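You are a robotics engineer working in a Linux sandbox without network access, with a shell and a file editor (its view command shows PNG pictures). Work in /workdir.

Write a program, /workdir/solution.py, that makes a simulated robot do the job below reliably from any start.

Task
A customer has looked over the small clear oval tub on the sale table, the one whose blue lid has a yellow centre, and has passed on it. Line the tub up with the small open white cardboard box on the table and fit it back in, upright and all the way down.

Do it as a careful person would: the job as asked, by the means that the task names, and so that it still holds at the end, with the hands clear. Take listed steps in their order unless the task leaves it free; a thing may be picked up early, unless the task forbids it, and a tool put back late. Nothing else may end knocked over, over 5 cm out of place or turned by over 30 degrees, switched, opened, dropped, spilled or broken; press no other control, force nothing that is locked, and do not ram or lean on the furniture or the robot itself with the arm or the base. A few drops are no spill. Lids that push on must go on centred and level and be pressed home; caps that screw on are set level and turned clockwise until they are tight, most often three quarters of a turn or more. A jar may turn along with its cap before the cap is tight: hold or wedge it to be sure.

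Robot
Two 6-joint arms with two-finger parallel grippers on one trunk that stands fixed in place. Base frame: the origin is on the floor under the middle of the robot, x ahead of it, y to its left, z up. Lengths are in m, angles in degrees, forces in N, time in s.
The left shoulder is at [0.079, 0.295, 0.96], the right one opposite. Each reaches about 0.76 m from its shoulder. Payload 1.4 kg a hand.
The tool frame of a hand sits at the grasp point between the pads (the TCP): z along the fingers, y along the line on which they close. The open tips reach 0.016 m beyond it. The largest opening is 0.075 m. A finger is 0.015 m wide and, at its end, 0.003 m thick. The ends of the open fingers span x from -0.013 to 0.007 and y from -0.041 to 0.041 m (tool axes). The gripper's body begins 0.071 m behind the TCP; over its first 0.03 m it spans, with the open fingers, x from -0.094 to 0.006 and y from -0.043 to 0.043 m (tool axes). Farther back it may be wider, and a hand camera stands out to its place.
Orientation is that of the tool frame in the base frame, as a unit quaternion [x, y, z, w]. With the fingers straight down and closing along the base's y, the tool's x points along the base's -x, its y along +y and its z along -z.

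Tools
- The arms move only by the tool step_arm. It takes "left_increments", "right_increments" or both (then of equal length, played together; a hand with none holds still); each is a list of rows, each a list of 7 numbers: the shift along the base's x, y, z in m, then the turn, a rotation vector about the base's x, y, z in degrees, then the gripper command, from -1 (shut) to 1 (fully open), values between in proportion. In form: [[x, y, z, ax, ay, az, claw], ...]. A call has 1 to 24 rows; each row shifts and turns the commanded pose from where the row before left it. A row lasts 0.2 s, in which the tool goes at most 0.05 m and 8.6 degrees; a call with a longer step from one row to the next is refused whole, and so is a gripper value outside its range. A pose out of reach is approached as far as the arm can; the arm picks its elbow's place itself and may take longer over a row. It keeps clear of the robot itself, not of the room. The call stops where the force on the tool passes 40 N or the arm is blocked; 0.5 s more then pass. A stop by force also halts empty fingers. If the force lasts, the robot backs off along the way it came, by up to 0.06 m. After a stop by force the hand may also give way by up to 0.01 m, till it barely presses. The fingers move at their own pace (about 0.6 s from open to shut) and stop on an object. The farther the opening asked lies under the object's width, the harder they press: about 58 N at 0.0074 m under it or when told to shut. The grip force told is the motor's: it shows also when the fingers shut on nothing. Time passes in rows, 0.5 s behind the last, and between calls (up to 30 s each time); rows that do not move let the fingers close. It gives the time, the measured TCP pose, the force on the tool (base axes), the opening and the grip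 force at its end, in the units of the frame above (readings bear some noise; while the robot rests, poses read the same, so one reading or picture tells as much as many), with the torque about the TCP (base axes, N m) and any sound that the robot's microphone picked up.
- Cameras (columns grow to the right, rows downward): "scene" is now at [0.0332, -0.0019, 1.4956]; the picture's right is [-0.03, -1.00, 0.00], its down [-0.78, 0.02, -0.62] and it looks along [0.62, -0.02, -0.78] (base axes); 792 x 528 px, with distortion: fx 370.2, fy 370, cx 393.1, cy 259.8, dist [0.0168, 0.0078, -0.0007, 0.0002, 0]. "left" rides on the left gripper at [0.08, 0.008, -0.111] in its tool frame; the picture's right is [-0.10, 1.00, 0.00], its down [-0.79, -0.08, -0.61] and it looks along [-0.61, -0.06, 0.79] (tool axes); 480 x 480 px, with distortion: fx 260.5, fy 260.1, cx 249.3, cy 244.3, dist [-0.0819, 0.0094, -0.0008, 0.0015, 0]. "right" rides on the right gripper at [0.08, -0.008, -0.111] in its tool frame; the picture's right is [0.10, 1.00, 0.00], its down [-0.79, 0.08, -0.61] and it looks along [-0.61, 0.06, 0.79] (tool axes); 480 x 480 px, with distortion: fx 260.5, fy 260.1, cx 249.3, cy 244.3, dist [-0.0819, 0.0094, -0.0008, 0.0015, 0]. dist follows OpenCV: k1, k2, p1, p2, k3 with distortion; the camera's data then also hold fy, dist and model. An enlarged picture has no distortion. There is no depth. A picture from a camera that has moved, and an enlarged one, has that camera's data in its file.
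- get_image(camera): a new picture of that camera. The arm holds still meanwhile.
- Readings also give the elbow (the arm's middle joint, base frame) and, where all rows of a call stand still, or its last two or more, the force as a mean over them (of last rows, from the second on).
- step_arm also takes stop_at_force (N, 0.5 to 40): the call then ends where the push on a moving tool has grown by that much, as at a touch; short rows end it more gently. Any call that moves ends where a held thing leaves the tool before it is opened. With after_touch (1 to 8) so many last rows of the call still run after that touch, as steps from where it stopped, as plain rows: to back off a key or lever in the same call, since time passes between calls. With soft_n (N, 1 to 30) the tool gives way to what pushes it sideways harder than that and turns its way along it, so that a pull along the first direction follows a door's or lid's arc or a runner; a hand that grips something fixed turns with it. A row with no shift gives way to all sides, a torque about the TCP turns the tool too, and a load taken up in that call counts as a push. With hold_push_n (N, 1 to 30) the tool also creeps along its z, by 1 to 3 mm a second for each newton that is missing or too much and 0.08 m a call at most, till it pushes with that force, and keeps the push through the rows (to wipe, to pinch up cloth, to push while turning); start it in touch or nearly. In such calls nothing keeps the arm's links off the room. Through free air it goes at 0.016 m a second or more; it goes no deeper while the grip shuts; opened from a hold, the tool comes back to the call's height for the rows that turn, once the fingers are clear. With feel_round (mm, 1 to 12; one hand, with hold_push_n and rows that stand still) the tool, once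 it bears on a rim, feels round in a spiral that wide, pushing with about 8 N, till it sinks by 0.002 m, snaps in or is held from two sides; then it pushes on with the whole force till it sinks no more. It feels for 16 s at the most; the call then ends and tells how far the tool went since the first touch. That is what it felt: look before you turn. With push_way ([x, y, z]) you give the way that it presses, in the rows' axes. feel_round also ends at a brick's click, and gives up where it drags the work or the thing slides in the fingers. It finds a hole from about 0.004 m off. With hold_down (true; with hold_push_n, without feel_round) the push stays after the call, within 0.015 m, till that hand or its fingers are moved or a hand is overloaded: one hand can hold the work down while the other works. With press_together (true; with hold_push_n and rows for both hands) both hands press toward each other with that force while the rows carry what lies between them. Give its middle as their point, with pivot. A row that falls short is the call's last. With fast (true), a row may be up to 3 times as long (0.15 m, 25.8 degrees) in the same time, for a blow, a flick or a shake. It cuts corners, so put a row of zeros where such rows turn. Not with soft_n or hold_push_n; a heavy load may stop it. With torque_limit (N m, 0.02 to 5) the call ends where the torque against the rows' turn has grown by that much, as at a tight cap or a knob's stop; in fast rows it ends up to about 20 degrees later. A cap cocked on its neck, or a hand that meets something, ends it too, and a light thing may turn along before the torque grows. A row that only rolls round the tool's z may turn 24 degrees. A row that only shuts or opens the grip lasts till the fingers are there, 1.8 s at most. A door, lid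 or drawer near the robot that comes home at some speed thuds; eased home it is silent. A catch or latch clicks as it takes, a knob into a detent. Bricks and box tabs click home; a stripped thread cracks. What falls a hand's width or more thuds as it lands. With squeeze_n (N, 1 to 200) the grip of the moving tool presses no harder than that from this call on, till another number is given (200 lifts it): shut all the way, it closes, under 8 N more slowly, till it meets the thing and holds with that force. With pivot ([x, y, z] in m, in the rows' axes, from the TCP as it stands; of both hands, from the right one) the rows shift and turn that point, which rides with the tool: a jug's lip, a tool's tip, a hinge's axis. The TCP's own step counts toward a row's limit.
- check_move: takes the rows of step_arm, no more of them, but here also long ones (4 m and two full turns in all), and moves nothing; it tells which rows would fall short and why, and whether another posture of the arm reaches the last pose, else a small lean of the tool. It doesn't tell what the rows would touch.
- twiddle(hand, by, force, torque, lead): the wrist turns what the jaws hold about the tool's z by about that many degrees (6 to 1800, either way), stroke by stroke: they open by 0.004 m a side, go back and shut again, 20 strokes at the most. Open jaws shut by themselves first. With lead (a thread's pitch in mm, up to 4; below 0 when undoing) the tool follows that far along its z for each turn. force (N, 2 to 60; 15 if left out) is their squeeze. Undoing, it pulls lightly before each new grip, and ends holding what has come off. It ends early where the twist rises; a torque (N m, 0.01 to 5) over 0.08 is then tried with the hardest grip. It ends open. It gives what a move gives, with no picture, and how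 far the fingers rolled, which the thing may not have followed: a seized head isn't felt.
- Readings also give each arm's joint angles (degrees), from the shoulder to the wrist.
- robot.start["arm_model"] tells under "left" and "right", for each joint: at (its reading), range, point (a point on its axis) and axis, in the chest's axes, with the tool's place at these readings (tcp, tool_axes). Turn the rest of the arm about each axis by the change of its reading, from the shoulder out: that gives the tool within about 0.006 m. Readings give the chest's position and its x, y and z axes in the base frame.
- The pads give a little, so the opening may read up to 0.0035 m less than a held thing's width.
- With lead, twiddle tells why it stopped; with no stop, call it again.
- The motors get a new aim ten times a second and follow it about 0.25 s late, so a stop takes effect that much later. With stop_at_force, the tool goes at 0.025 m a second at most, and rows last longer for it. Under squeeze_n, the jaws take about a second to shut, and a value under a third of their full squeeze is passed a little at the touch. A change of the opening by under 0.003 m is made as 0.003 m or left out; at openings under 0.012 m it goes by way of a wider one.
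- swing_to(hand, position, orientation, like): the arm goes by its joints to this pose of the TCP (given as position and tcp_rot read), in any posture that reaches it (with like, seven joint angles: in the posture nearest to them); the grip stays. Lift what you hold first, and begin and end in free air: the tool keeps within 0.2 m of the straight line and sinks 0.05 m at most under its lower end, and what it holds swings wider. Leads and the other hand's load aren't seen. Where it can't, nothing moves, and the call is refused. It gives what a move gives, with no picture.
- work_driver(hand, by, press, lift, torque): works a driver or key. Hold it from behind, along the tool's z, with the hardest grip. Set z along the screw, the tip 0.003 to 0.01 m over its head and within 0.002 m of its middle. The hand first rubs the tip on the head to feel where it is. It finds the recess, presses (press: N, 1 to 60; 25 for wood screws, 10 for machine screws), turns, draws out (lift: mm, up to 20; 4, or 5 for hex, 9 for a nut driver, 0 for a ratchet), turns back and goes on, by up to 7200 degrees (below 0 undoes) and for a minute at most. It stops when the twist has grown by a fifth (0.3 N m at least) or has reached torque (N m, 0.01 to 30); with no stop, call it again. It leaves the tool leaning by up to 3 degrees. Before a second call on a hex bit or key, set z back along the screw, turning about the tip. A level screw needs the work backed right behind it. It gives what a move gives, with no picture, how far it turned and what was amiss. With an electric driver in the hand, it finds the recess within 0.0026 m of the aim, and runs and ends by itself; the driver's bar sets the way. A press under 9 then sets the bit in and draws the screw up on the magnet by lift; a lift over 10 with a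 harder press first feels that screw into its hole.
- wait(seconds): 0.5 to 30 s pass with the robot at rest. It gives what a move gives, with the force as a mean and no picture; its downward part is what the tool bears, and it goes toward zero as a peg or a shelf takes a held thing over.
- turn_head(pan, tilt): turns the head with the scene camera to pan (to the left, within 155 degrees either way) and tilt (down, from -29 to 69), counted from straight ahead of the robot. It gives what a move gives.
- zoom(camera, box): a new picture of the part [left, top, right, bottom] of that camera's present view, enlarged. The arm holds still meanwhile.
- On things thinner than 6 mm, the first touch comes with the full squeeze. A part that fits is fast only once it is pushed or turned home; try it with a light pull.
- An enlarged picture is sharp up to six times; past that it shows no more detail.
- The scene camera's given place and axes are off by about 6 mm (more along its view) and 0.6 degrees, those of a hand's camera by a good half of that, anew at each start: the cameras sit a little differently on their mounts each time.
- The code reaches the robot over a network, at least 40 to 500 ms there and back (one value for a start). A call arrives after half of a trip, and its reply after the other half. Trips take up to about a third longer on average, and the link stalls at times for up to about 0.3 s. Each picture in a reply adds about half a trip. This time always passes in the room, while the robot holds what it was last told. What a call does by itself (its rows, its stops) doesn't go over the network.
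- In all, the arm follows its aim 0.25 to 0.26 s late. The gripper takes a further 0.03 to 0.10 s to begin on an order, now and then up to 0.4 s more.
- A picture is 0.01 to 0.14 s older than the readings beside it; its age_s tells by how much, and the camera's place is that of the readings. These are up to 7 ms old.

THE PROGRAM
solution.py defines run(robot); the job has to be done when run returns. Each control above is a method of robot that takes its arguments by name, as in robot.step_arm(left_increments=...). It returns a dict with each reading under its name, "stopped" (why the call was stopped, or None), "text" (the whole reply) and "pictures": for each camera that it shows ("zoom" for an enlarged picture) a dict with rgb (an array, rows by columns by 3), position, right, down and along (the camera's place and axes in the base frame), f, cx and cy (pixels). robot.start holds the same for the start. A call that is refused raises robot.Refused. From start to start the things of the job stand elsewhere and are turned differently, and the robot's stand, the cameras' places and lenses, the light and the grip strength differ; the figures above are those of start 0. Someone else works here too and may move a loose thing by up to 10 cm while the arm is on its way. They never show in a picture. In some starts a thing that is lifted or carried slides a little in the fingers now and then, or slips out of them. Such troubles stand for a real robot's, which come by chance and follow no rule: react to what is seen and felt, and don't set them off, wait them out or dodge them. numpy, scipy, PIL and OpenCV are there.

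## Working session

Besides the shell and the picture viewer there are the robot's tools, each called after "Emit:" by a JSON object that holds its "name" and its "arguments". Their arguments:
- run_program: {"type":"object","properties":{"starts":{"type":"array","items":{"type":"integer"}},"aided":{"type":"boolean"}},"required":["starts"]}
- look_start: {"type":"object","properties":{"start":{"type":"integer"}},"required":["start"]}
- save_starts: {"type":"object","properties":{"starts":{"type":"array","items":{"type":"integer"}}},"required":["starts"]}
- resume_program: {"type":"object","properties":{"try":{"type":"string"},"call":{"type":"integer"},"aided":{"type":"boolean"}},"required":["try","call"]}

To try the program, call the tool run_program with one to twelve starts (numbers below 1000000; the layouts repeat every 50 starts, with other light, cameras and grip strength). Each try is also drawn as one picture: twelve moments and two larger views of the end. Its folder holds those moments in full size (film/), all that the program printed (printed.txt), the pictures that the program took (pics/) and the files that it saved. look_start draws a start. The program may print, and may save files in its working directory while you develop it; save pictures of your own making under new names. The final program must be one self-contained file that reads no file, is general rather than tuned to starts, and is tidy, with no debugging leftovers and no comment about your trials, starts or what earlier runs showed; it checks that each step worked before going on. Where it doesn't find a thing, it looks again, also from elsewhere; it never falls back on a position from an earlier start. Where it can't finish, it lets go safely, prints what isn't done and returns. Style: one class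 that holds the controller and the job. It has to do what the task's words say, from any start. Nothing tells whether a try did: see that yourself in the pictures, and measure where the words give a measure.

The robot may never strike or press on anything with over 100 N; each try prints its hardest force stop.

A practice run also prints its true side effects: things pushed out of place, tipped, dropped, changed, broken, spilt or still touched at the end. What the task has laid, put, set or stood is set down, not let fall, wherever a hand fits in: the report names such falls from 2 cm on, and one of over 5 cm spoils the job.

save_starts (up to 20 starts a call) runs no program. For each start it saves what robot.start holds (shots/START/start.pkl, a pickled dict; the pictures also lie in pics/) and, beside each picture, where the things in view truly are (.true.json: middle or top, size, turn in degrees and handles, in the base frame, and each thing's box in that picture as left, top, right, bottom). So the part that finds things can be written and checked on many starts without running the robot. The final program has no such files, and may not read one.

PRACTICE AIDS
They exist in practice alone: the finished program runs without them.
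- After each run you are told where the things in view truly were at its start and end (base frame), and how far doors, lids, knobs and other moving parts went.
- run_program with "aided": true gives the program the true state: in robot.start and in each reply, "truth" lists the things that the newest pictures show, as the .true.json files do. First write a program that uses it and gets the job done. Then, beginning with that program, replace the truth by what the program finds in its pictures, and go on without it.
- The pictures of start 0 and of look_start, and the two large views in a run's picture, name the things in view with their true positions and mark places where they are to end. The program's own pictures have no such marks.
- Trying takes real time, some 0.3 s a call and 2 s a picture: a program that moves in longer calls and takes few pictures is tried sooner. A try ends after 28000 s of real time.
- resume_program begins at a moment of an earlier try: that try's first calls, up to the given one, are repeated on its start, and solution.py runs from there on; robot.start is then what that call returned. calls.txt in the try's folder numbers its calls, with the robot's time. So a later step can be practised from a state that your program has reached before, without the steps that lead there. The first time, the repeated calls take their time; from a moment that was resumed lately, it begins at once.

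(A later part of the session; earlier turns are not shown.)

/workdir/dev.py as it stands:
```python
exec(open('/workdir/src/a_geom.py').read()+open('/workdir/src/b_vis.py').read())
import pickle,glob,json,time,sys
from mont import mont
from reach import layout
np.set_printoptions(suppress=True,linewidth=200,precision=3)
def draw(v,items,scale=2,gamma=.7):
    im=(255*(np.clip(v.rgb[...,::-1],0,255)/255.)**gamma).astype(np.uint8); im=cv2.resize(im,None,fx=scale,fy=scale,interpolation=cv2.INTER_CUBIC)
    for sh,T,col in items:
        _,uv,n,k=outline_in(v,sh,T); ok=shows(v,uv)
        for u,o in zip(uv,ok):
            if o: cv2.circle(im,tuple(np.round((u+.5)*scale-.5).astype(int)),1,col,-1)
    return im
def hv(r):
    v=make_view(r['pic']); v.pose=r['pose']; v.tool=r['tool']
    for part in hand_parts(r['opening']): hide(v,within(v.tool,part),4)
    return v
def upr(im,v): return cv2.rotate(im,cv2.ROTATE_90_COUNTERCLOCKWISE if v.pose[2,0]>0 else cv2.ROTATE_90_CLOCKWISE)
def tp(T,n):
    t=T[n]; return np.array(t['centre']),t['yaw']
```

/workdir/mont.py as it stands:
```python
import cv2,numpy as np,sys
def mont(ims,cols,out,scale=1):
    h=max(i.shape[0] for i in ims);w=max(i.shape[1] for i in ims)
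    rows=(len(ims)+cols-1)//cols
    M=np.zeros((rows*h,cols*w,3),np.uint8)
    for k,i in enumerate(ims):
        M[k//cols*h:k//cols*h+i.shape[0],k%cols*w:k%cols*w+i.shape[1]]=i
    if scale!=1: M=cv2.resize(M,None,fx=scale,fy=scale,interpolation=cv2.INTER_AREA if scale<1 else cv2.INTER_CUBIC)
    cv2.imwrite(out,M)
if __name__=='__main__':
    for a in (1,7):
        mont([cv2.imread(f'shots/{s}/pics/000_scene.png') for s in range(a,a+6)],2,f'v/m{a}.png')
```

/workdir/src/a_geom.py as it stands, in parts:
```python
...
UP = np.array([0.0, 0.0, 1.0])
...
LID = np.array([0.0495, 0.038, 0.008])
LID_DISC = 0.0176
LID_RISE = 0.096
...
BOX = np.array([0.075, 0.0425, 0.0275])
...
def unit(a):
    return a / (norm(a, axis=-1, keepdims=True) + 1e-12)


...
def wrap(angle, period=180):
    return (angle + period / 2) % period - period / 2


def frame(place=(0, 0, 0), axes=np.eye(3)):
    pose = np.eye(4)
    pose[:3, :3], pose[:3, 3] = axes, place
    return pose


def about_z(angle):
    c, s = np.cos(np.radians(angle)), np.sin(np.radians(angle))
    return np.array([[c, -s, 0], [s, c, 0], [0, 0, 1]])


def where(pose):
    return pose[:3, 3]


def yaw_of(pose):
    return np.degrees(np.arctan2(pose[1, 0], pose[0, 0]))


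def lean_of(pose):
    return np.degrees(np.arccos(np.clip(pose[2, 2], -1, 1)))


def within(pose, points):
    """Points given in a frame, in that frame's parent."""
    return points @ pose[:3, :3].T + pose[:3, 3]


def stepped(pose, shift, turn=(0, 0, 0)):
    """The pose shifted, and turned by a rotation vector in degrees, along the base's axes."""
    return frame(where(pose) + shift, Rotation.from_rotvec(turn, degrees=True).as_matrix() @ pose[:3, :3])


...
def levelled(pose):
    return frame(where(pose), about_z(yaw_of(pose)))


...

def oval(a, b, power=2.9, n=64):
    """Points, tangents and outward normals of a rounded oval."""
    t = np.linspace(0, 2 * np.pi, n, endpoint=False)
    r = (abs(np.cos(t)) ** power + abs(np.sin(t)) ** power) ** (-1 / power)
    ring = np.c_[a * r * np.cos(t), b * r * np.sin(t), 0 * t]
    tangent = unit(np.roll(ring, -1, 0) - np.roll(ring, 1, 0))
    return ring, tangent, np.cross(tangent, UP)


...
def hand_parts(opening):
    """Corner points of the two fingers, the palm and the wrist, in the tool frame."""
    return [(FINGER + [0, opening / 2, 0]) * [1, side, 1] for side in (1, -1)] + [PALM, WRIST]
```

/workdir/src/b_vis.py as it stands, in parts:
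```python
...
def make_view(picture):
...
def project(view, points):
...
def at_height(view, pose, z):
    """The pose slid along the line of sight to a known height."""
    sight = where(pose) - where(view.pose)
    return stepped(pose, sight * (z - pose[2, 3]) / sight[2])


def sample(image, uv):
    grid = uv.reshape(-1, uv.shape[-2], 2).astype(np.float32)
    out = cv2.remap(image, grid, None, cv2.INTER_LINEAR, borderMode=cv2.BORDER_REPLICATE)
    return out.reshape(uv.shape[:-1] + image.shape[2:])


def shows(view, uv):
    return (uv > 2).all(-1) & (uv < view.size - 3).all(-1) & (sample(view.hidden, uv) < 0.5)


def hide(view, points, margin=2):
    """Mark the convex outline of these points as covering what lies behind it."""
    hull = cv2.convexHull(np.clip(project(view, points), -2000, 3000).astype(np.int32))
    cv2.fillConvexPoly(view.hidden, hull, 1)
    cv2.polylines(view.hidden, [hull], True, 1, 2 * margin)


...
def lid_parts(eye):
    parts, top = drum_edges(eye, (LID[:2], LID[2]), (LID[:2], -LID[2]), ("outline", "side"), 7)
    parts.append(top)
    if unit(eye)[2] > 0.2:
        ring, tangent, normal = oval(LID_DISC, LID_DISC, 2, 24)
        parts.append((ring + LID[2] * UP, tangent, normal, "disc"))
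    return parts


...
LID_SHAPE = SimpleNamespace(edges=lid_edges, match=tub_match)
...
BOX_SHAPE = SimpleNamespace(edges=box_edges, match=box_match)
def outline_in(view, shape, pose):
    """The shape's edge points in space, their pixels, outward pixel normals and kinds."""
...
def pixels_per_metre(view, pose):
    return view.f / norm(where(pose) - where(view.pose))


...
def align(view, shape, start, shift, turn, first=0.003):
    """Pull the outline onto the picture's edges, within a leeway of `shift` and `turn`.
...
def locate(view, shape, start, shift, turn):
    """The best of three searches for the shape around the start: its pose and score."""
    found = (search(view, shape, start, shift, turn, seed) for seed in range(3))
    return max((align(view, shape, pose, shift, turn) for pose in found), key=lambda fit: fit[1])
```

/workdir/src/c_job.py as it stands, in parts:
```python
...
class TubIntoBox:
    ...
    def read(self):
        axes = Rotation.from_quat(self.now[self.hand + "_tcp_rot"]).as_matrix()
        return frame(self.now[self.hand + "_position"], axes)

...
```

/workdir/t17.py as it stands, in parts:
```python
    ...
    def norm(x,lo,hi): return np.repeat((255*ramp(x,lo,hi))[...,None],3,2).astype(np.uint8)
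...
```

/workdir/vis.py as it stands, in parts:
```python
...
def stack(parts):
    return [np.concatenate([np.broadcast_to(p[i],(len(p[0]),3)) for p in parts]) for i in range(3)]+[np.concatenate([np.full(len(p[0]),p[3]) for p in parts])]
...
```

```bash
cd /workdir && cat > t21.py <<'E'
from dev import *
np.set_printoptions(precision=1)
E=[]; ims=[]; rng=np.random.default_rng(0)
def truth_pose(T):
    t,y=tp(T,'oval tub'); l,_=tp(T,'oval tub lid')
    return frame(l,Rotation.from_rotvec(np.cross(UP,unit(l-t))).as_matrix()@about_z(y))
for d in sorted(glob.glob('runs/01[01]*')):
    L=pickle.load(open(d+'/log.pkl','rb')); T={}; Z=[]
    for n,k,o in L:
        T.update({t['name']:t for t in o.get('truth',[])})
        if n=='zoom': Z.append((make_view(o['pictures']['zoom']),dict(T),[t['name'] for t in o['truth']]))
    v,T0,_=Z[0]; t0=truth_pose(T0); b,by=tp(T0,'small cardboard tray'); B0=frame(b+[0,0,.0005],about_z(by+90))
    l0,s0=locate(v,LID_SHAPE,t0,.01,3)
    vb=Z[-9][0]; bb,sb=locate(vb,BOX_SHAPE,B0,.01,[1,1,3])
    # box: slide along the sight to the table height that the lid gives
    Bs=levelled(at_height(vb,bb,l0[2,3]-LID_RISE+BOX[2])); Bs=stepped(Bs,np.zeros(3),(0,0,0))
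    fix=Rotation.from_rotvec(np.cross(l0[:3,2],UP)).as_matrix()
    o=f'{d[-8:]} {s0:.2f} {sb:.2f} lean0 {lean_of(l0):.1f} dz {(l0[2,3]-bb[2,3]-.0685)*1e3:.1f}'
    for j,(v,T,names) in enumerate(Z[-7:-1]):
        if j not in(0,2,4) or tp(T,'oval tub')[0][2]<.86: continue
        tt=truth_pose(T); l,sc=locate(v,LID_SHAPE,stepped(tt,rng.normal(0,.008,3),rng.normal(0,2,3)),.012,4)
        foot=within(inv(Bs)@l,-.046*UP); t,_=tp(T,'oval tub'); e=(foot-within(inv(B0),t))*1e3
        ey=wrap(yaw_of(inv(Bs)@l)-yaw_of(inv(B0)@tt)); E.append([*e,ey,lean_of(l)-T['oval tub']['tilt']])
        o+=f" | {e} {ey:4.1f} lean {lean_of(l):.1f}/{T['oval tub']['tilt']} {sc:.2f}"
        if j==2: ims.append(draw(v,[(LID_SHAPE,l,(0,0,255))],1))
    print(o)
E=np.array(E); print(E.mean(0),E.std(0),np.median(abs(E),0),abs(E).max(0))
mont(ims,4,'v/a.png',.6)
E
python t21.py
```

```text
0_start0 0.99 0.84 lean0 0.5 dz 9.8 | [ 0.7 -0.6 -2.1]  0.4 lean 0.8/1 0.92 | [ 1.  -0.5 -2.7] -0.5 lean 0.4/1 0.89 | [ 0.4  0.  -2.8]  0.1 lean 0.4/1 0.90
0_start1 0.98 0.85 lean0 0.5 dz 8.2 | [ 0.8  0.  -1.5]  0.5 lean 0.6/1 0.87 | [ 0.8  2.5 -0. ]  0.7 lean 0.4/1 0.86 | [0.5 2.8 0.2]  0.6 lean 0.9/2 0.86
_start19 0.99 0.95 lean0 0.7 dz 4.6 | [-2.4  0.9  1.1]  0.3 lean 2.2/2 0.90 | [-2.2  1.1  0.8] -0.6 lean 1.1/0 0.86 | [ 5.4 -1.5 -6.1] -0.5 lean 1.6/1 0.79
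_start21 0.99 0.88 lean0 0.4 dz 8.6 | [ 0.7  1.9 -3.8]  1.1 lean 3.4/3 0.75 | [ 0.6  1.  -3.1]  0.6 lean 0.6/0 0.71 | [ 0.1  0.5 -2.3]  0.0 lean 0.4/1 0.76
_start10 0.98 0.81 lean0 0.8 dz 12.8 | [-0.6 -0.7 -2.2] -0.6 lean 1.4/2 0.72 | [ 1.2  0.2 -3.6] -0.9 lean 1.3/1 0.77 | [ 1.3 -0.4 -3.3]  0.4 lean 1.6/2 0.77
_start11 0.99 0.89 lean0 1.3 dz 7.2 | [-0.3 -0.2 -1.1] -0.4 lean 1.5/1 0.81 | [ 0.3 -0.3 -0.5] -0.6 lean 1.3/0 0.82 | [1.8 0.1 0.7] -0.5 lean 1.5/0 0.82
_start12 0.98 0.82 lean0 0.7 dz 6.4 | [1.3 0.1 0.3]  0.2 lean 0.3/1 0.74 | [2.6 1.5 1.1]  0.2 lean 1.2/1 0.74 | [ 0.2 -0.5 -1.3] -0.9 lean 1.2/1 0.74
_start13 0.99 0.96 lean0 0.7 dz 7.9 | [-0.   0.8 -0.1] -0.4 lean 2.8/3 0.91 | [-2.   1.9  1.1] -0.0 lean 1.4/1 0.93 | [-1.5  1.1  0.6] -0.9 lean 1.7/1 0.93Traceback (most recent call last):
  File "/workdir/t21.py", line 12, in <module>
    v,T0,_=Z[0]; t0=truth_pose(T0); b,by=tp(T0,'small cardboard tray'); B0=frame(b+[0,0,.0005],about_z(by+90))
                    ~~~~~~~~~~^^^^
  File "/workdir/t21.py", line 5, in truth_pose
    t,y=tp(T,'oval tub'); l,_=tp(T,'oval tub lid')
                              ~~^^^^^^^^^^^^^^^^^^
  File "/workdir/dev.py", line 19, in tp
    t=T[n]; return np.array(t['centre']),t['yaw']
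      ~^^^
KeyError: 'oval tub lid'
```

View /workdir/v/a.png

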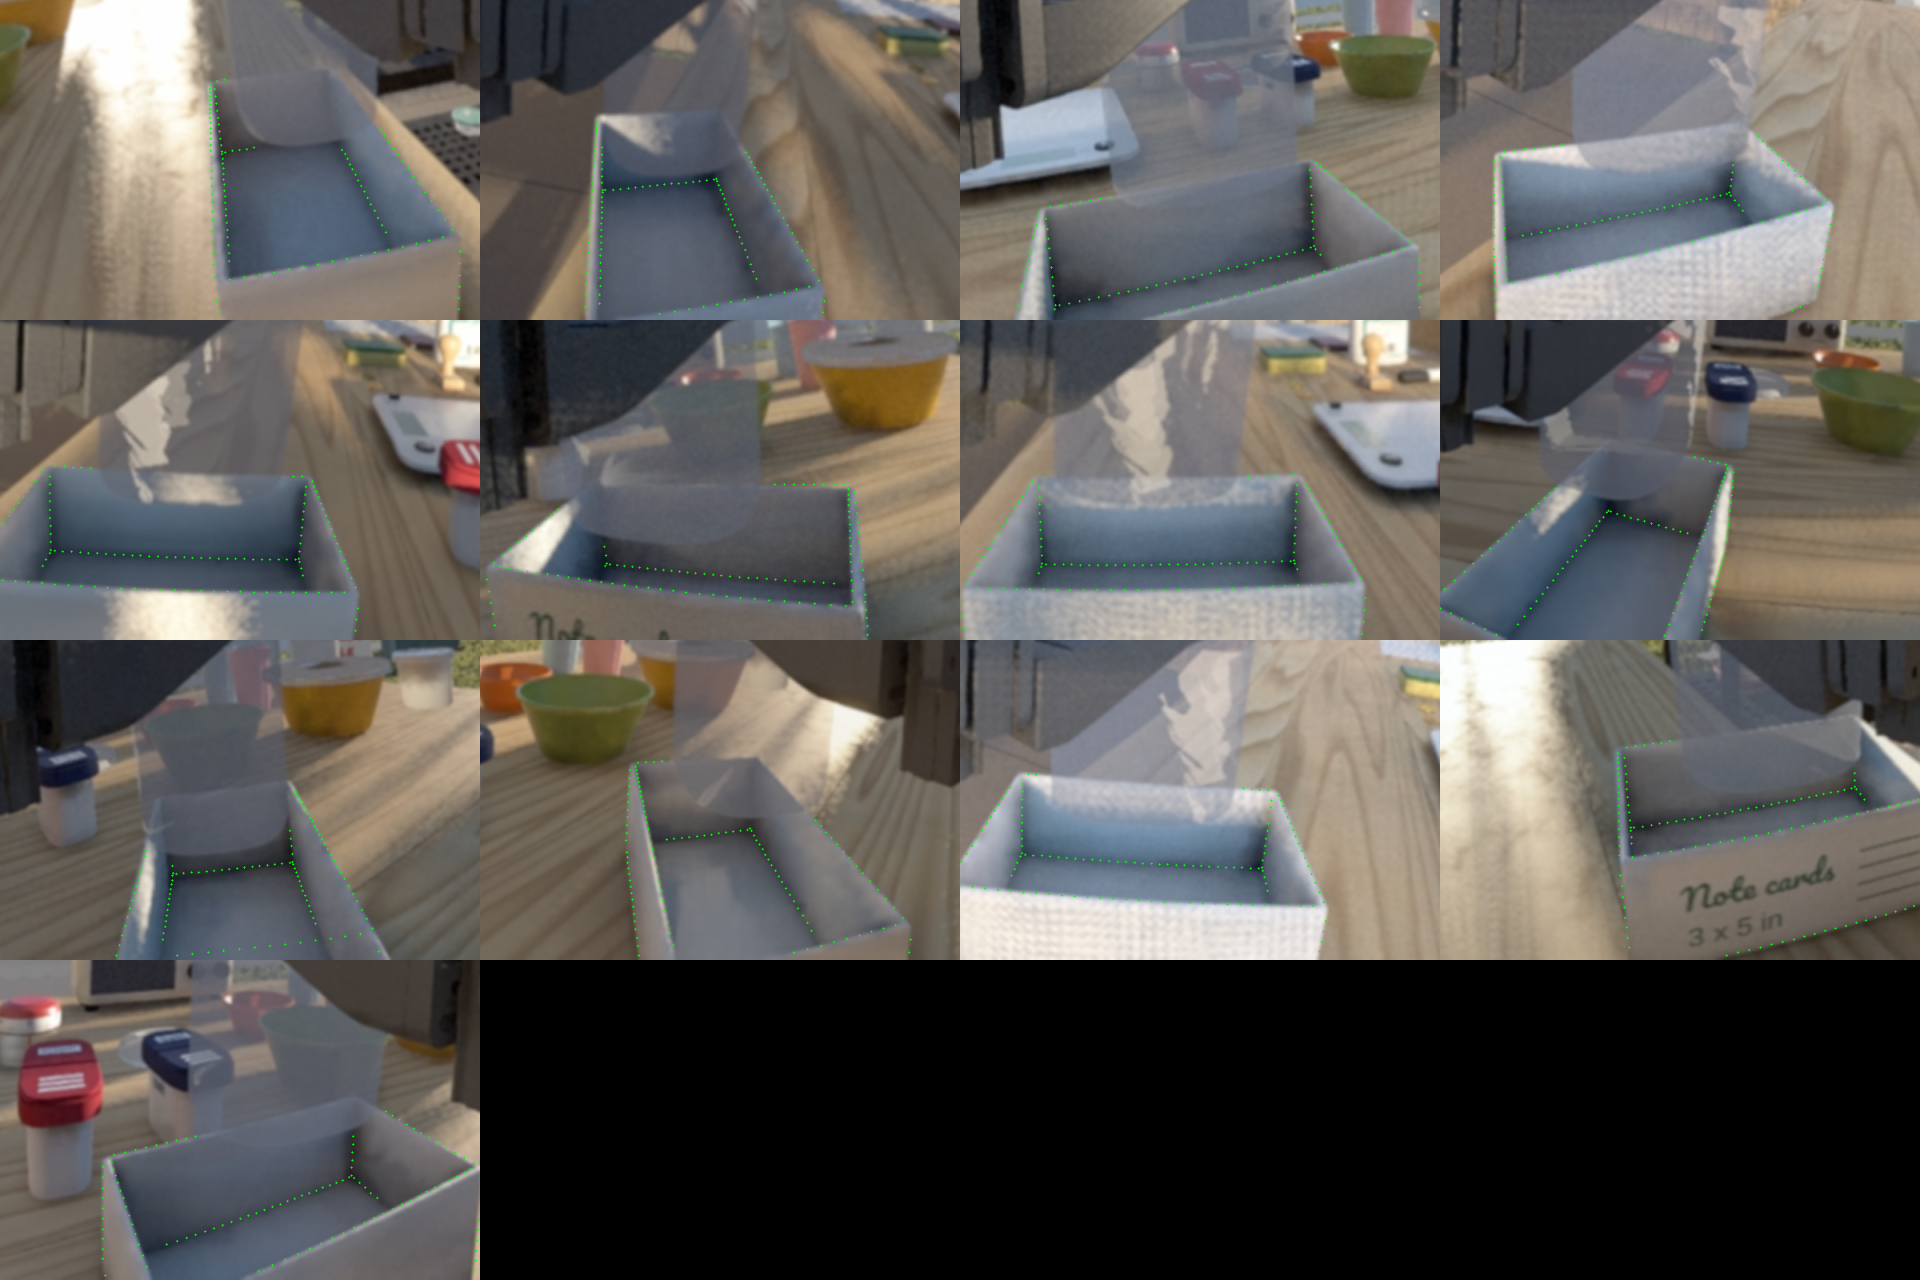

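```bash
cd /workdir && sed -i "s/t,y=tp(T,'oval tub'); l,_=tp(T,'oval tub lid')/t,y=tp(T,'oval tub'); l=tp(T,'oval tub lid')[0] if 'oval tub lid' in T else t+.046*UP/" t21.py && python t21.py | tail -9
```

```text
1_start2 0.98 0.88 lean0 0.6 dz 7.1 | [-0.9  0.9 -2.9]  0.2 lean 2.1/2 0.84 | [ 0.1 -0.2 -2.3] -0.5 lean 0.7/1 0.84 | [-0.4 -0.2 -1.5] -0.1 lean 0.5/1 0.86
1_start3 1.00 0.93 lean0 1.1 dz 6.1 | [-0.2  4.5  1.8] -1.1 lean 1.6/2 0.96 | [-1.   4.1  1.9] -0.4 lean 1.0/1 0.95 | [-0.5  3.2  1.6] -0.5 lean 0.8/1 0.95
1_start4 0.99 0.89 lean0 1.2 dz 7.5 | [-0.8  0.5 -0.4] -0.6 lean 1.7/1 0.88 | [-3.3  2.   1.8] -0.5 lean 0.6/0 0.89 | [-1.7  0.9  0.3] -0.4 lean 0.6/0 0.89
1_start5 0.97 0.89 lean0 0.8 dz 10.9 | [ 0.6 -5.4 -6.5] -0.1 lean 2.2/2 0.74 | [ 0.5 -5.5 -6.1]  0.3 lean 3.8/4 0.74 | [ 0.6 -2.1 -4.2]  0.0 lean 6.2/7 0.75
1_start6 0.99 0.87 lean0 0.7 dz 10.4 | [ 0.2  0.4 -2.9] -1.6 lean 3.7/3 0.95 | [-1.5 -0.1 -1.5] -1.1 lean 1.0/1 0.95 | [-1.5 -0.3 -1.2] -0.6 lean 1.5/1 0.97
1_start7 0.99 0.93 lean0 0.9 dz 6.5
1_start8 0.99 0.93 lean0 0.9 dz 7.1
1_start9 0.98 0.89 lean0 0.3 dz 6.1
[ 0.   0.4 -1.4 -0.2  0.1] [1.5 1.9 2.2 0.6 0.6] [0.8 0.8 1.6 0.5 0.5] [5.4 5.5 6.5 1.6 1.5]
```

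View /workdir/v/a.png

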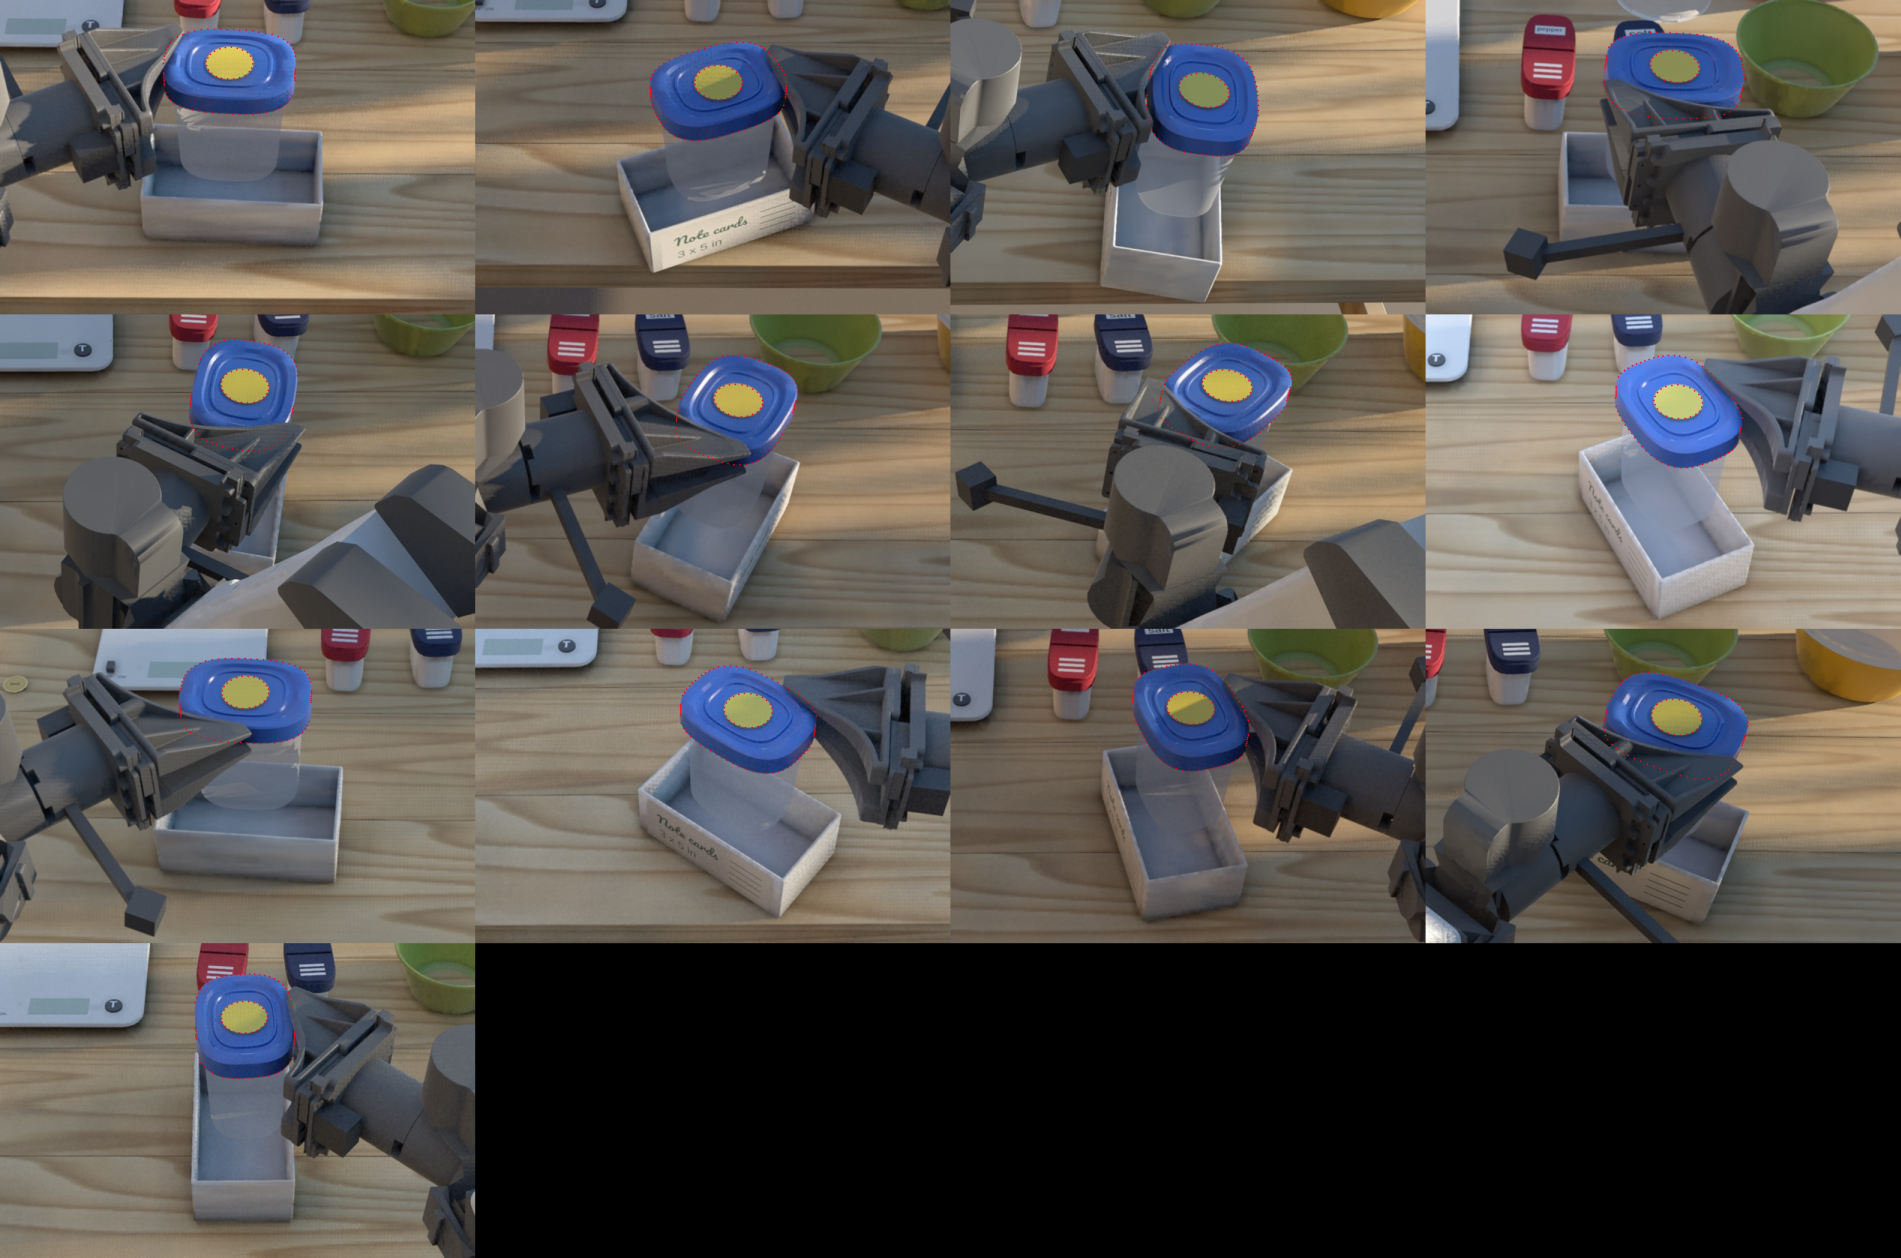

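```bash
cd /workdir && cat > t22.py <<'E'
from dev import *
np.set_printoptions(precision=1)
def truth_pose(T):
    t,y=tp(T,'oval tub'); l=tp(T,'oval tub lid')[0] if 'oval tub lid' in T else t+.046*UP
    return frame(l,Rotation.from_rotvec(np.cross(UP,unit(l-t))).as_matrix()@about_z(y))
D=pickle.load(open('v/rec1.pkl','rb')); data=[]
for d in sorted(glob.glob('runs/01[01]*')):
    L=pickle.load(open(d+'/log.pkl','rb')); T={}; Z=[]
    for n,k,o in L:
        T.update({t['name']:t for t in o.get('truth',[])})
        if n=='zoom': Z.append((o['pictures']['zoom'],dict(T)))
    data.append((int(d.split('start')[1]),Z))
BOX0=BOX.copy()
for inset,mask in((0,0),(.0006,0),(.0006,1),(.0009,1)):
  BOX[:2]=BOX0[:2]-inset; E=[]; Zs=[]; rng=np.random.default_rng(0)
  for s,Z in data:
    T0=Z[0][1]; b,by=tp(T0,'small cardboard tray'); B0=frame(b+[0,0,.0005],about_z(by+90))
    bb,sb=align(make_view(Z[-9][0]),BOX_SHAPE,B0,.02,[.5,.5,3],.008); bb,sb=align(make_view(Z[-9][0]),BOX_SHAPE,levelled(bb),.02,[.5,.5,3]); Bs=levelled(bb)
    l0,s0=align(make_view(Z[0][0]),LID_SHAPE,truth_pose(T0),.02,3,.008); Zs.append([l0[2,3]*1e3-896,bb[2,3]*1e3-827.5,sb*100])
    for j,(p,T) in enumerate(Z[-7:-1]):
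        if j not in(0,2,4) or tp(T,'oval tub')[0][2]<.86: continue
        v=make_view(p); tt=truth_pose(T); g=D[s][3]['grip']
        l,sc=align(v,LID_SHAPE,tt,.02,4,.008)
        if mask:
            l2=min((l,l@frame(axes=about_z(180))),key=lambda a:norm(where(a@g)-where(D[s][7+j]['tool'])))
            for part in hand_parts(.015): hide(v,within(l2@g,part),8)
        l,sc=align(v,LID_SHAPE,l,.02,4)
        t,_=tp(T,'oval tub'); e=(within(inv(Bs)@l,-.046*UP)-within(inv(B0),t))*1e3
        E.append([*e,wrap(yaw_of(inv(Bs)@l)-yaw_of(inv(B0)@tt)),lean_of(l)-T['oval tub']['tilt'],100*sc])
  E=np.array(E); print(inset,mask,np.mean(Zs,0),np.std(Zs,0),'|',E.mean(0),E.std(0),abs(E).max(0),E[:,-1].min())
E
python t22.py
```

```text
0 0 [ 3.4 -4.3 88.6] [6.1 6.  4.3] | [-2.2  0.6  6.4 -0.1  0.8 82.8] [ 5.7  5.6  3.5  1.1  2.4 11.2] [16.3 10.4 11.1  4.7  9.8 95.7] 51.20335353054906
0.0006 0 [ 3.4  2.4 87.7] [6.1 6.  4.1] | [-1.  -0.2 -0.2 -0.1  0.8 82.8] [ 4.3  3.1  3.7  1.1  2.4 11.2] [23.7 12.2 19.1  4.6  9.8 95.7] 51.20335353054906
0.0006 1 [ 3.4  2.4 87.7] [6.1 6.  4.1] | [-1.6  0.1  1.1 -0.1  0.2 98.4] [2.2 2.7 2.3 0.7 0.6 2. ] [  5.9   7.4   6.2   1.5   1.5 100. ] 90.02180429204417
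0.0009 1 [ 3.4  6.  86.8] [6.1 6.1 4.3] | [-0.8 -0.4 -2.4 -0.1  0.2 98.4] [2.5 2.  2.8 0.7 0.6 2. ] [  9.6   5.2  10.1   1.5   1.5 100. ] 90.02180429204417
```

```bash
cd /workdir && python - <<'E'
s=open('t22.py').read()
s=s.replace("for inset,mask in((0,0),(.0006,0),(.0006,1),(.0009,1)):","for inset,mask,w,dz in((.0007,1,0,0),(.0007,1,.5,0),(.0007,1,1,0),(0,1,1,0),(0,1,1,.001),(0,1,1,.002)):")
s=s.replace("    for j,(p,T) in","    l0=align(make_view(Z[0][0]),LID_SHAPE,l0,.02,3)[0]; Bs=levelled(at_height(make_view(Z[-9][0]),bb,(1-w)*bb[2,3]+w*(l0[2,3]-.0685+dz)))\n    for j,(p,T) in").replace("print(inset,mask,","print(inset,w,dz,")
open('t22.py','w').write(s)
E
python t22.py
```

```text
0.0007 0 0 [ 3.4  3.6 87.4] [6.1 6.1 4.1] | [-1.3 -0.1 -0.1 -0.1  0.2 98.4] [1.9 2.4 2.4 0.7 0.6 2. ] [  7.3   6.7   7.6   1.5   1.5 100. ] 90.02180429204417
0.0007 0.5 0 [ 3.4  3.6 87.4] [6.1 6.1 4.1] | [-1.2  0.1 -0.3 -0.1  0.2 98.4] [1.8 2.2 2.2 0.7 0.6 2. ] [  6.2   5.2   6.4   1.5   1.5 100. ] 90.02180429204417
0.0007 1 0 [ 3.4  3.6 87.4] [6.1 6.1 4.1] | [-1.1  0.2 -0.5 -0.1  0.2 98.4] [2.  2.3 2.6 0.7 0.6 2. ] [  5.1   5.8   6.2   1.5   1.5 100. ] 90.02180429204417
0 1 0 [ 3.4 -4.3 88.6] [6.1 6.  4.3] | [-1.1  0.3 -0.5 -0.1  0.2 98.4] [2.1 2.3 2.6 0.7 0.6 2. ] [  5.1   5.7   6.2   1.5   1.5 100. ] 90.02180429204417
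0 1 0.001 [ 3.4 -4.3 88.6] [6.1 6.  4.3] | [-0.9  0.2 -1.5 -0.1  0.2 98.4] [1.9 2.3 2.6 0.7 0.6 2. ] [  5.5   6.5   7.2   1.5   1.5 100. ] 90.02180429204417
0 1 0.002 [ 3.4 -4.3 88.6] [6.1 6.  4.3] | [-0.7  0.1 -2.5 -0.1  0.2 98.4] [1.8 2.4 2.6 0.7 0.6 2. ] [  6.4   7.4   8.2   1.5   1.5 100. ] 90.02180429204417
```

```bash
cd /workdir && cat > t23.py <<'E'
from dev import *
exec(open('t22.py').read().split("BOX0=")[0].split('\n',1)[1])
ims=[]
for s,Z in data:
    if s not in(0,3,5,13,19,6): continue
    p,T=Z[-5]; v=make_view(p); l,sc=align(v,LID_SHAPE,truth_pose(T),.02,4,.008); l,sc=align(v,LID_SHAPE,l,.02,4)
    c=(project(v,where(l))*2.4).astype(int); im=cv2.copyMakeBorder(draw(v,[(LID_SHAPE,l,(0,0,255))],2.4),400,400,400,400,0)
    ims.append(im[c[1]+400-280:c[1]+400+290,c[0]+400-320:c[0]+400+320])
mont(ims,3,'v/a.png',1)
E
python t23.py
```

```text
(no output)
```

View /workdir/v/a.png

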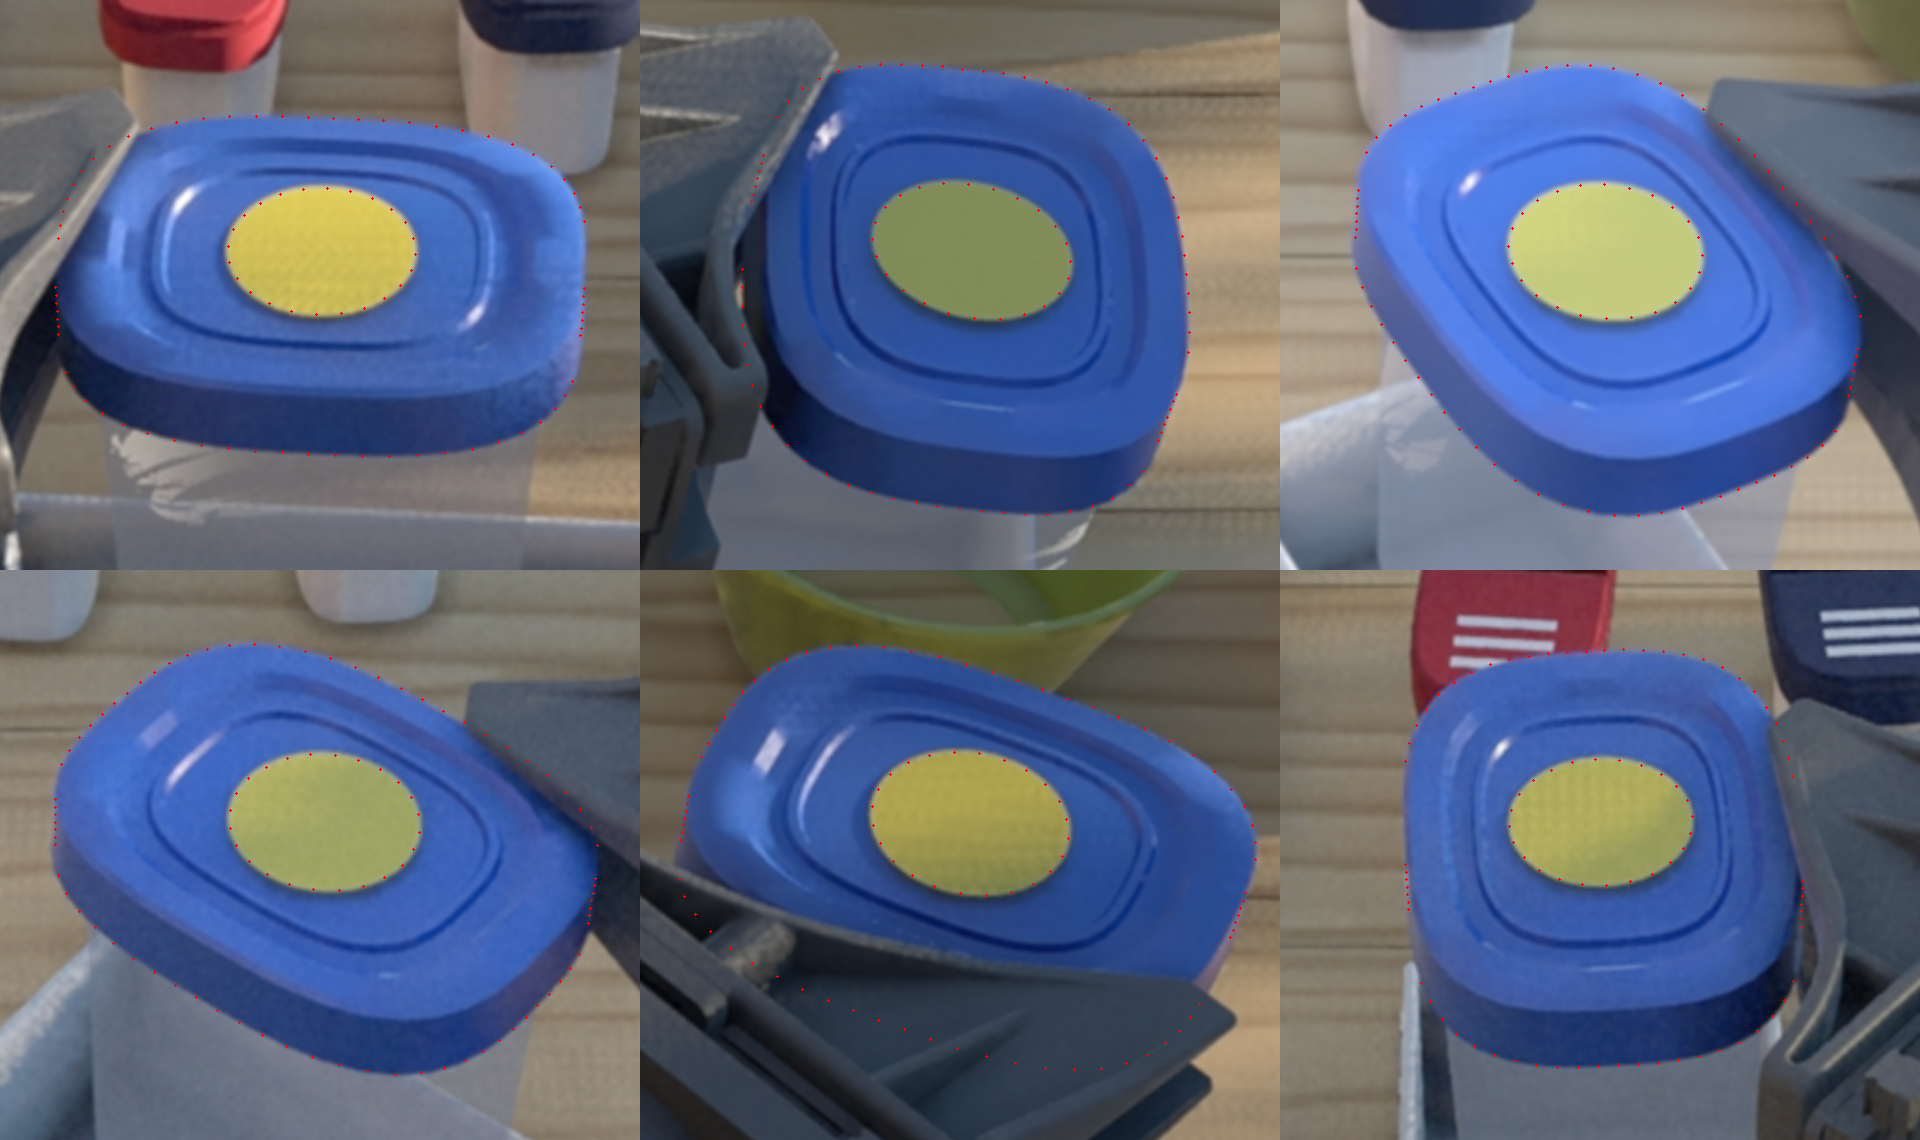

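```bash
cd /workdir && cat > t24.py <<'E'
from dev import *
exec(open('t22.py').read().split("BOX0=")[0].split('\n',1)[1])
from scipy.optimize import least_squares
obs=[]
for s,Z in data:
    g=D[s][3]['grip']
    for j,(p,T) in [(None,Z[0])]+list(enumerate(Z[-7:-1]))+[(None,Z[-1])]:
        if j in(1,3,5) or (j is not None and s in(7,8,9)): continue
        v=make_view(p); tt=truth_pose(T); l,sc=align(v,LID_SHAPE,tt,.02,4,.008)
        if j is not None:
            l2=min((l,l@frame(axes=about_z(180))),key=lambda a:norm(where(a@g)-where(D[s][7+j]['tool'])))
            for part in hand_parts(.015): hide(v,within(l2@g,part),8)
        l,sc=align(v,LID_SHAPE,l,.02,4)
        if sc<.85: continue
        pts,uv,n,kind=outline_in(v,LID_SHAPE,l); st=np.arange(-4,4.1,.25); line=uv+st[:,None,None]*n
        sl=norm(sample(v.rgb,line+.6*n)-sample(v.rgb,line-.6*n),axis=2); w=np.maximum(sl-.6*sl.max(0),0); off=(st@w)/w.sum(0)
        ok=shows(v,uv)&(sl.max(0)>5)&(abs(off)<3)
        loc=within(inv(l),pts); scale=pixels_per_metre(v,l)
        motions=[*np.eye(3),*(np.cross(a,pts-where(l)) for a in np.eye(3))]
        dj=lambda m:((project(v,pts+1e-4*m)-uv)*n).sum(1)/1e-4
        J=np.stack([dj(m) for m in motions],1)
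        disc=(kind=='disc')[:,None]; R=l[:3,:3].T; ang=np.arctan2(loc[:,1]/LID[1],loc[:,0]/LID[0]); rad=unit(loc*[1,1,0]); top=(loc[:,2:]+LID[2])/(2*LID[2])
        ms=[~disc*loc*[1/LID[0],0,0],~disc*loc*[0,1/LID[1],0],~disc*rad*np.sin(2*ang)[:,None]**2,~disc*(1-top)*UP,~disc*top*rad,disc*rad,disc*UP,~disc*rad*np.sin(4*ang)[:,None]**2]
        P=np.stack([dj(m@R) for m in ms],1)
        obs.append((s,j,J[ok],P[ok],off[ok],l,tt,unit(where(l)-where(v.pose))))
def solve(cols,prior=1):
    A=[];b=[]
    for s,j,J,P,off,*_ in obs:
        Q=np.eye(len(J))-J@np.linalg.pinv(J); A.append(Q@P[:,cols]); b.append(Q@off)
    A=np.concatenate(A+[np.eye(len(cols))*3000]); b=np.concatenate(b+[np.zeros(len(cols))]); x=np.linalg.lstsq(A,b,rcond=None)[0]
    dep={}
    for s,j,J,P,off,l,tt,sg in obs:
        d=np.linalg.lstsq(J,off-P[:,cols]@x,rcond=None)[0]; dep.setdefault(s,[]).append((where(l)+d[:3]-where(tt))@sg*1e3)
    e=np.concatenate([np.array(v[1:])-v[0] for v in dep.values()])
    print(cols,np.round(x*1e3,2).tolist(),'rms',round((b-A@x).std(),3),'depth',e.mean().round(2),e.std().round(2),abs(e).max().round(1)); return dep
solve([0]); solve([1,5,6]); solve([1,2,3,5,6]); solve([1,2,3,4,5,6]); dep=solve([1,2,3,4,5,6,7])
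for s,v in dep.items(): print(s,np.array(v))
E
python t24.py
```

```text
[0] [-0.8] rms 0.534 depth 1.09 4.97 11.0
[1, 5, 6] [0.02, 0.4, 0.4] rms 0.397 depth 1.5 2.17 7.5
[1, 2, 3, 5, 6] [-0.02, 0.27, 0.4, 0.4, 0.63] rms 0.368 depth 1.18 2.18 7.7
[1, 2, 3, 4, 5, 6] [0.01, 0.25, 0.46, -0.39, 0.33, 0.39] rms 0.349 depth 1.03 2.04 6.3
[1, 2, 3, 4, 5, 6, 7] [0.02, 0.25, 0.46, -0.39, 0.32, 0.38, -0.07] rms 0.348 depth 1.0 2.09 6.5
0 [-5.4 -6.8 -6.7 -3.5 -1.8]
1 [-4.9 -2.3 -3.1 -3.3 -4.2]
19 [-8.1 -6.7 -6.4 -6.3 -8.1]
21 [ -8.3 -10.2  -7.2  -7.8  -9.3]
10 [ -9.5  -6.1  -4.2 -12.   -8.7]
11 [-8.3 -7.  -7.3 -7.6 -7.6]
12 [-13.4 -13.1 -12.9 -12.3 -13.2]
13 [-5.2 -3.8 -5.3 -4.8 -5.3]
2 [ -9.7  -9.  -10.1 -10.   -9.3]
3 [-7.  -2.5 -2.8 -3.2 -2.9]
4 [ 9.7 11.6 11.7 10.1  7.9]
5 [-6.1 -5.9 -5.  -7.8 -9.4]
6 [ 7.9 14.4 13.1  9.3  3.9]
7 [-7.5]
8 [-0.2]
9 [-8.9 -7.5]
```

```bash
cd /workdir && python - <<'E'
s=open('src/a_geom.py').read()
s=s.replace("LID_DISC = 0.0176","LID_DISC = 0.018").replace("def oval(a, b, power=2.9, n=64)","def oval(a, b, power=3, n=64)")
open('src/a_geom.py','w').write(s)
s=open('src/b_vis.py').read()
s=s.replace('(LID[:2], LID[2]), (LID[:2], -LID[2])','(LID[:2] - 0.0004, LID[2]), (LID[:2], 0.0005 - LID[2])').replace('ring + LID[2] * UP, tangent, normal, "disc"','ring + (LID[2] + 0.0004) * UP, tangent, normal, "disc"')
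open('src/b_vis.py','w').write(s)
s=open('t22.py').read()
import re
s=re.sub(r"for inset,mask,w,dz in.*","for inset,mask,w,dz in((.0007,1,0,0),(.0008,1,0,0),(.0007,1,.5,0),(.0007,1,1,0),(0,1,1,.001)):",s)
open('t22.py','w').write(s)
E
python t22.py
```

```text
0.0007 0 0 [ 3.6  3.6 87.4] [6.1 6.1 4.1] | [-0.2 -0.3 -0.5 -0.2 -0.  99.1] [1.4 1.7 1.8 0.6 0.5 1.9] [  3.9   4.3   4.2   1.2   1.3 100. ] 90.84993568240394
0.0008 0 0 [ 3.6  4.8 87.1] [6.1 6.1 4.3] | [ 0.  -0.4 -1.7 -0.2 -0.  99.1] [1.8 1.3 2.  0.6 0.5 1.9] [  4.2   3.4   5.9   1.2   1.3 100. ] 90.84993568240394
0.0007 0.5 0 [ 3.6  3.6 87.4] [6.1 6.1 4.1] | [-0.1 -0.2 -0.7 -0.2 -0.  99.1] [0.8 1.4 1.  0.6 0.5 1.9] [  2.1   3.1   2.9   1.2   1.3 100. ] 90.84993568240394
0.0007 1 0 [ 3.6  3.6 87.4] [6.1 6.1 4.1] | [-0.1 -0.1 -0.9 -0.2 -0.  99.1] [1.  1.5 1.7 0.6 0.5 1.9] [  2.8   4.8   5.3   1.2   1.3 100. ] 90.84993568240394
0 1 0.001 [ 3.6 -4.3 88.6] [6.1 6.  4.3] | [ 0.1 -0.1 -1.9 -0.2 -0.  99.1] [0.8 1.5 1.7 0.6 0.5 1.9] [  2.3   5.5   6.3   1.2   1.3 100. ] 90.84993568240394
```

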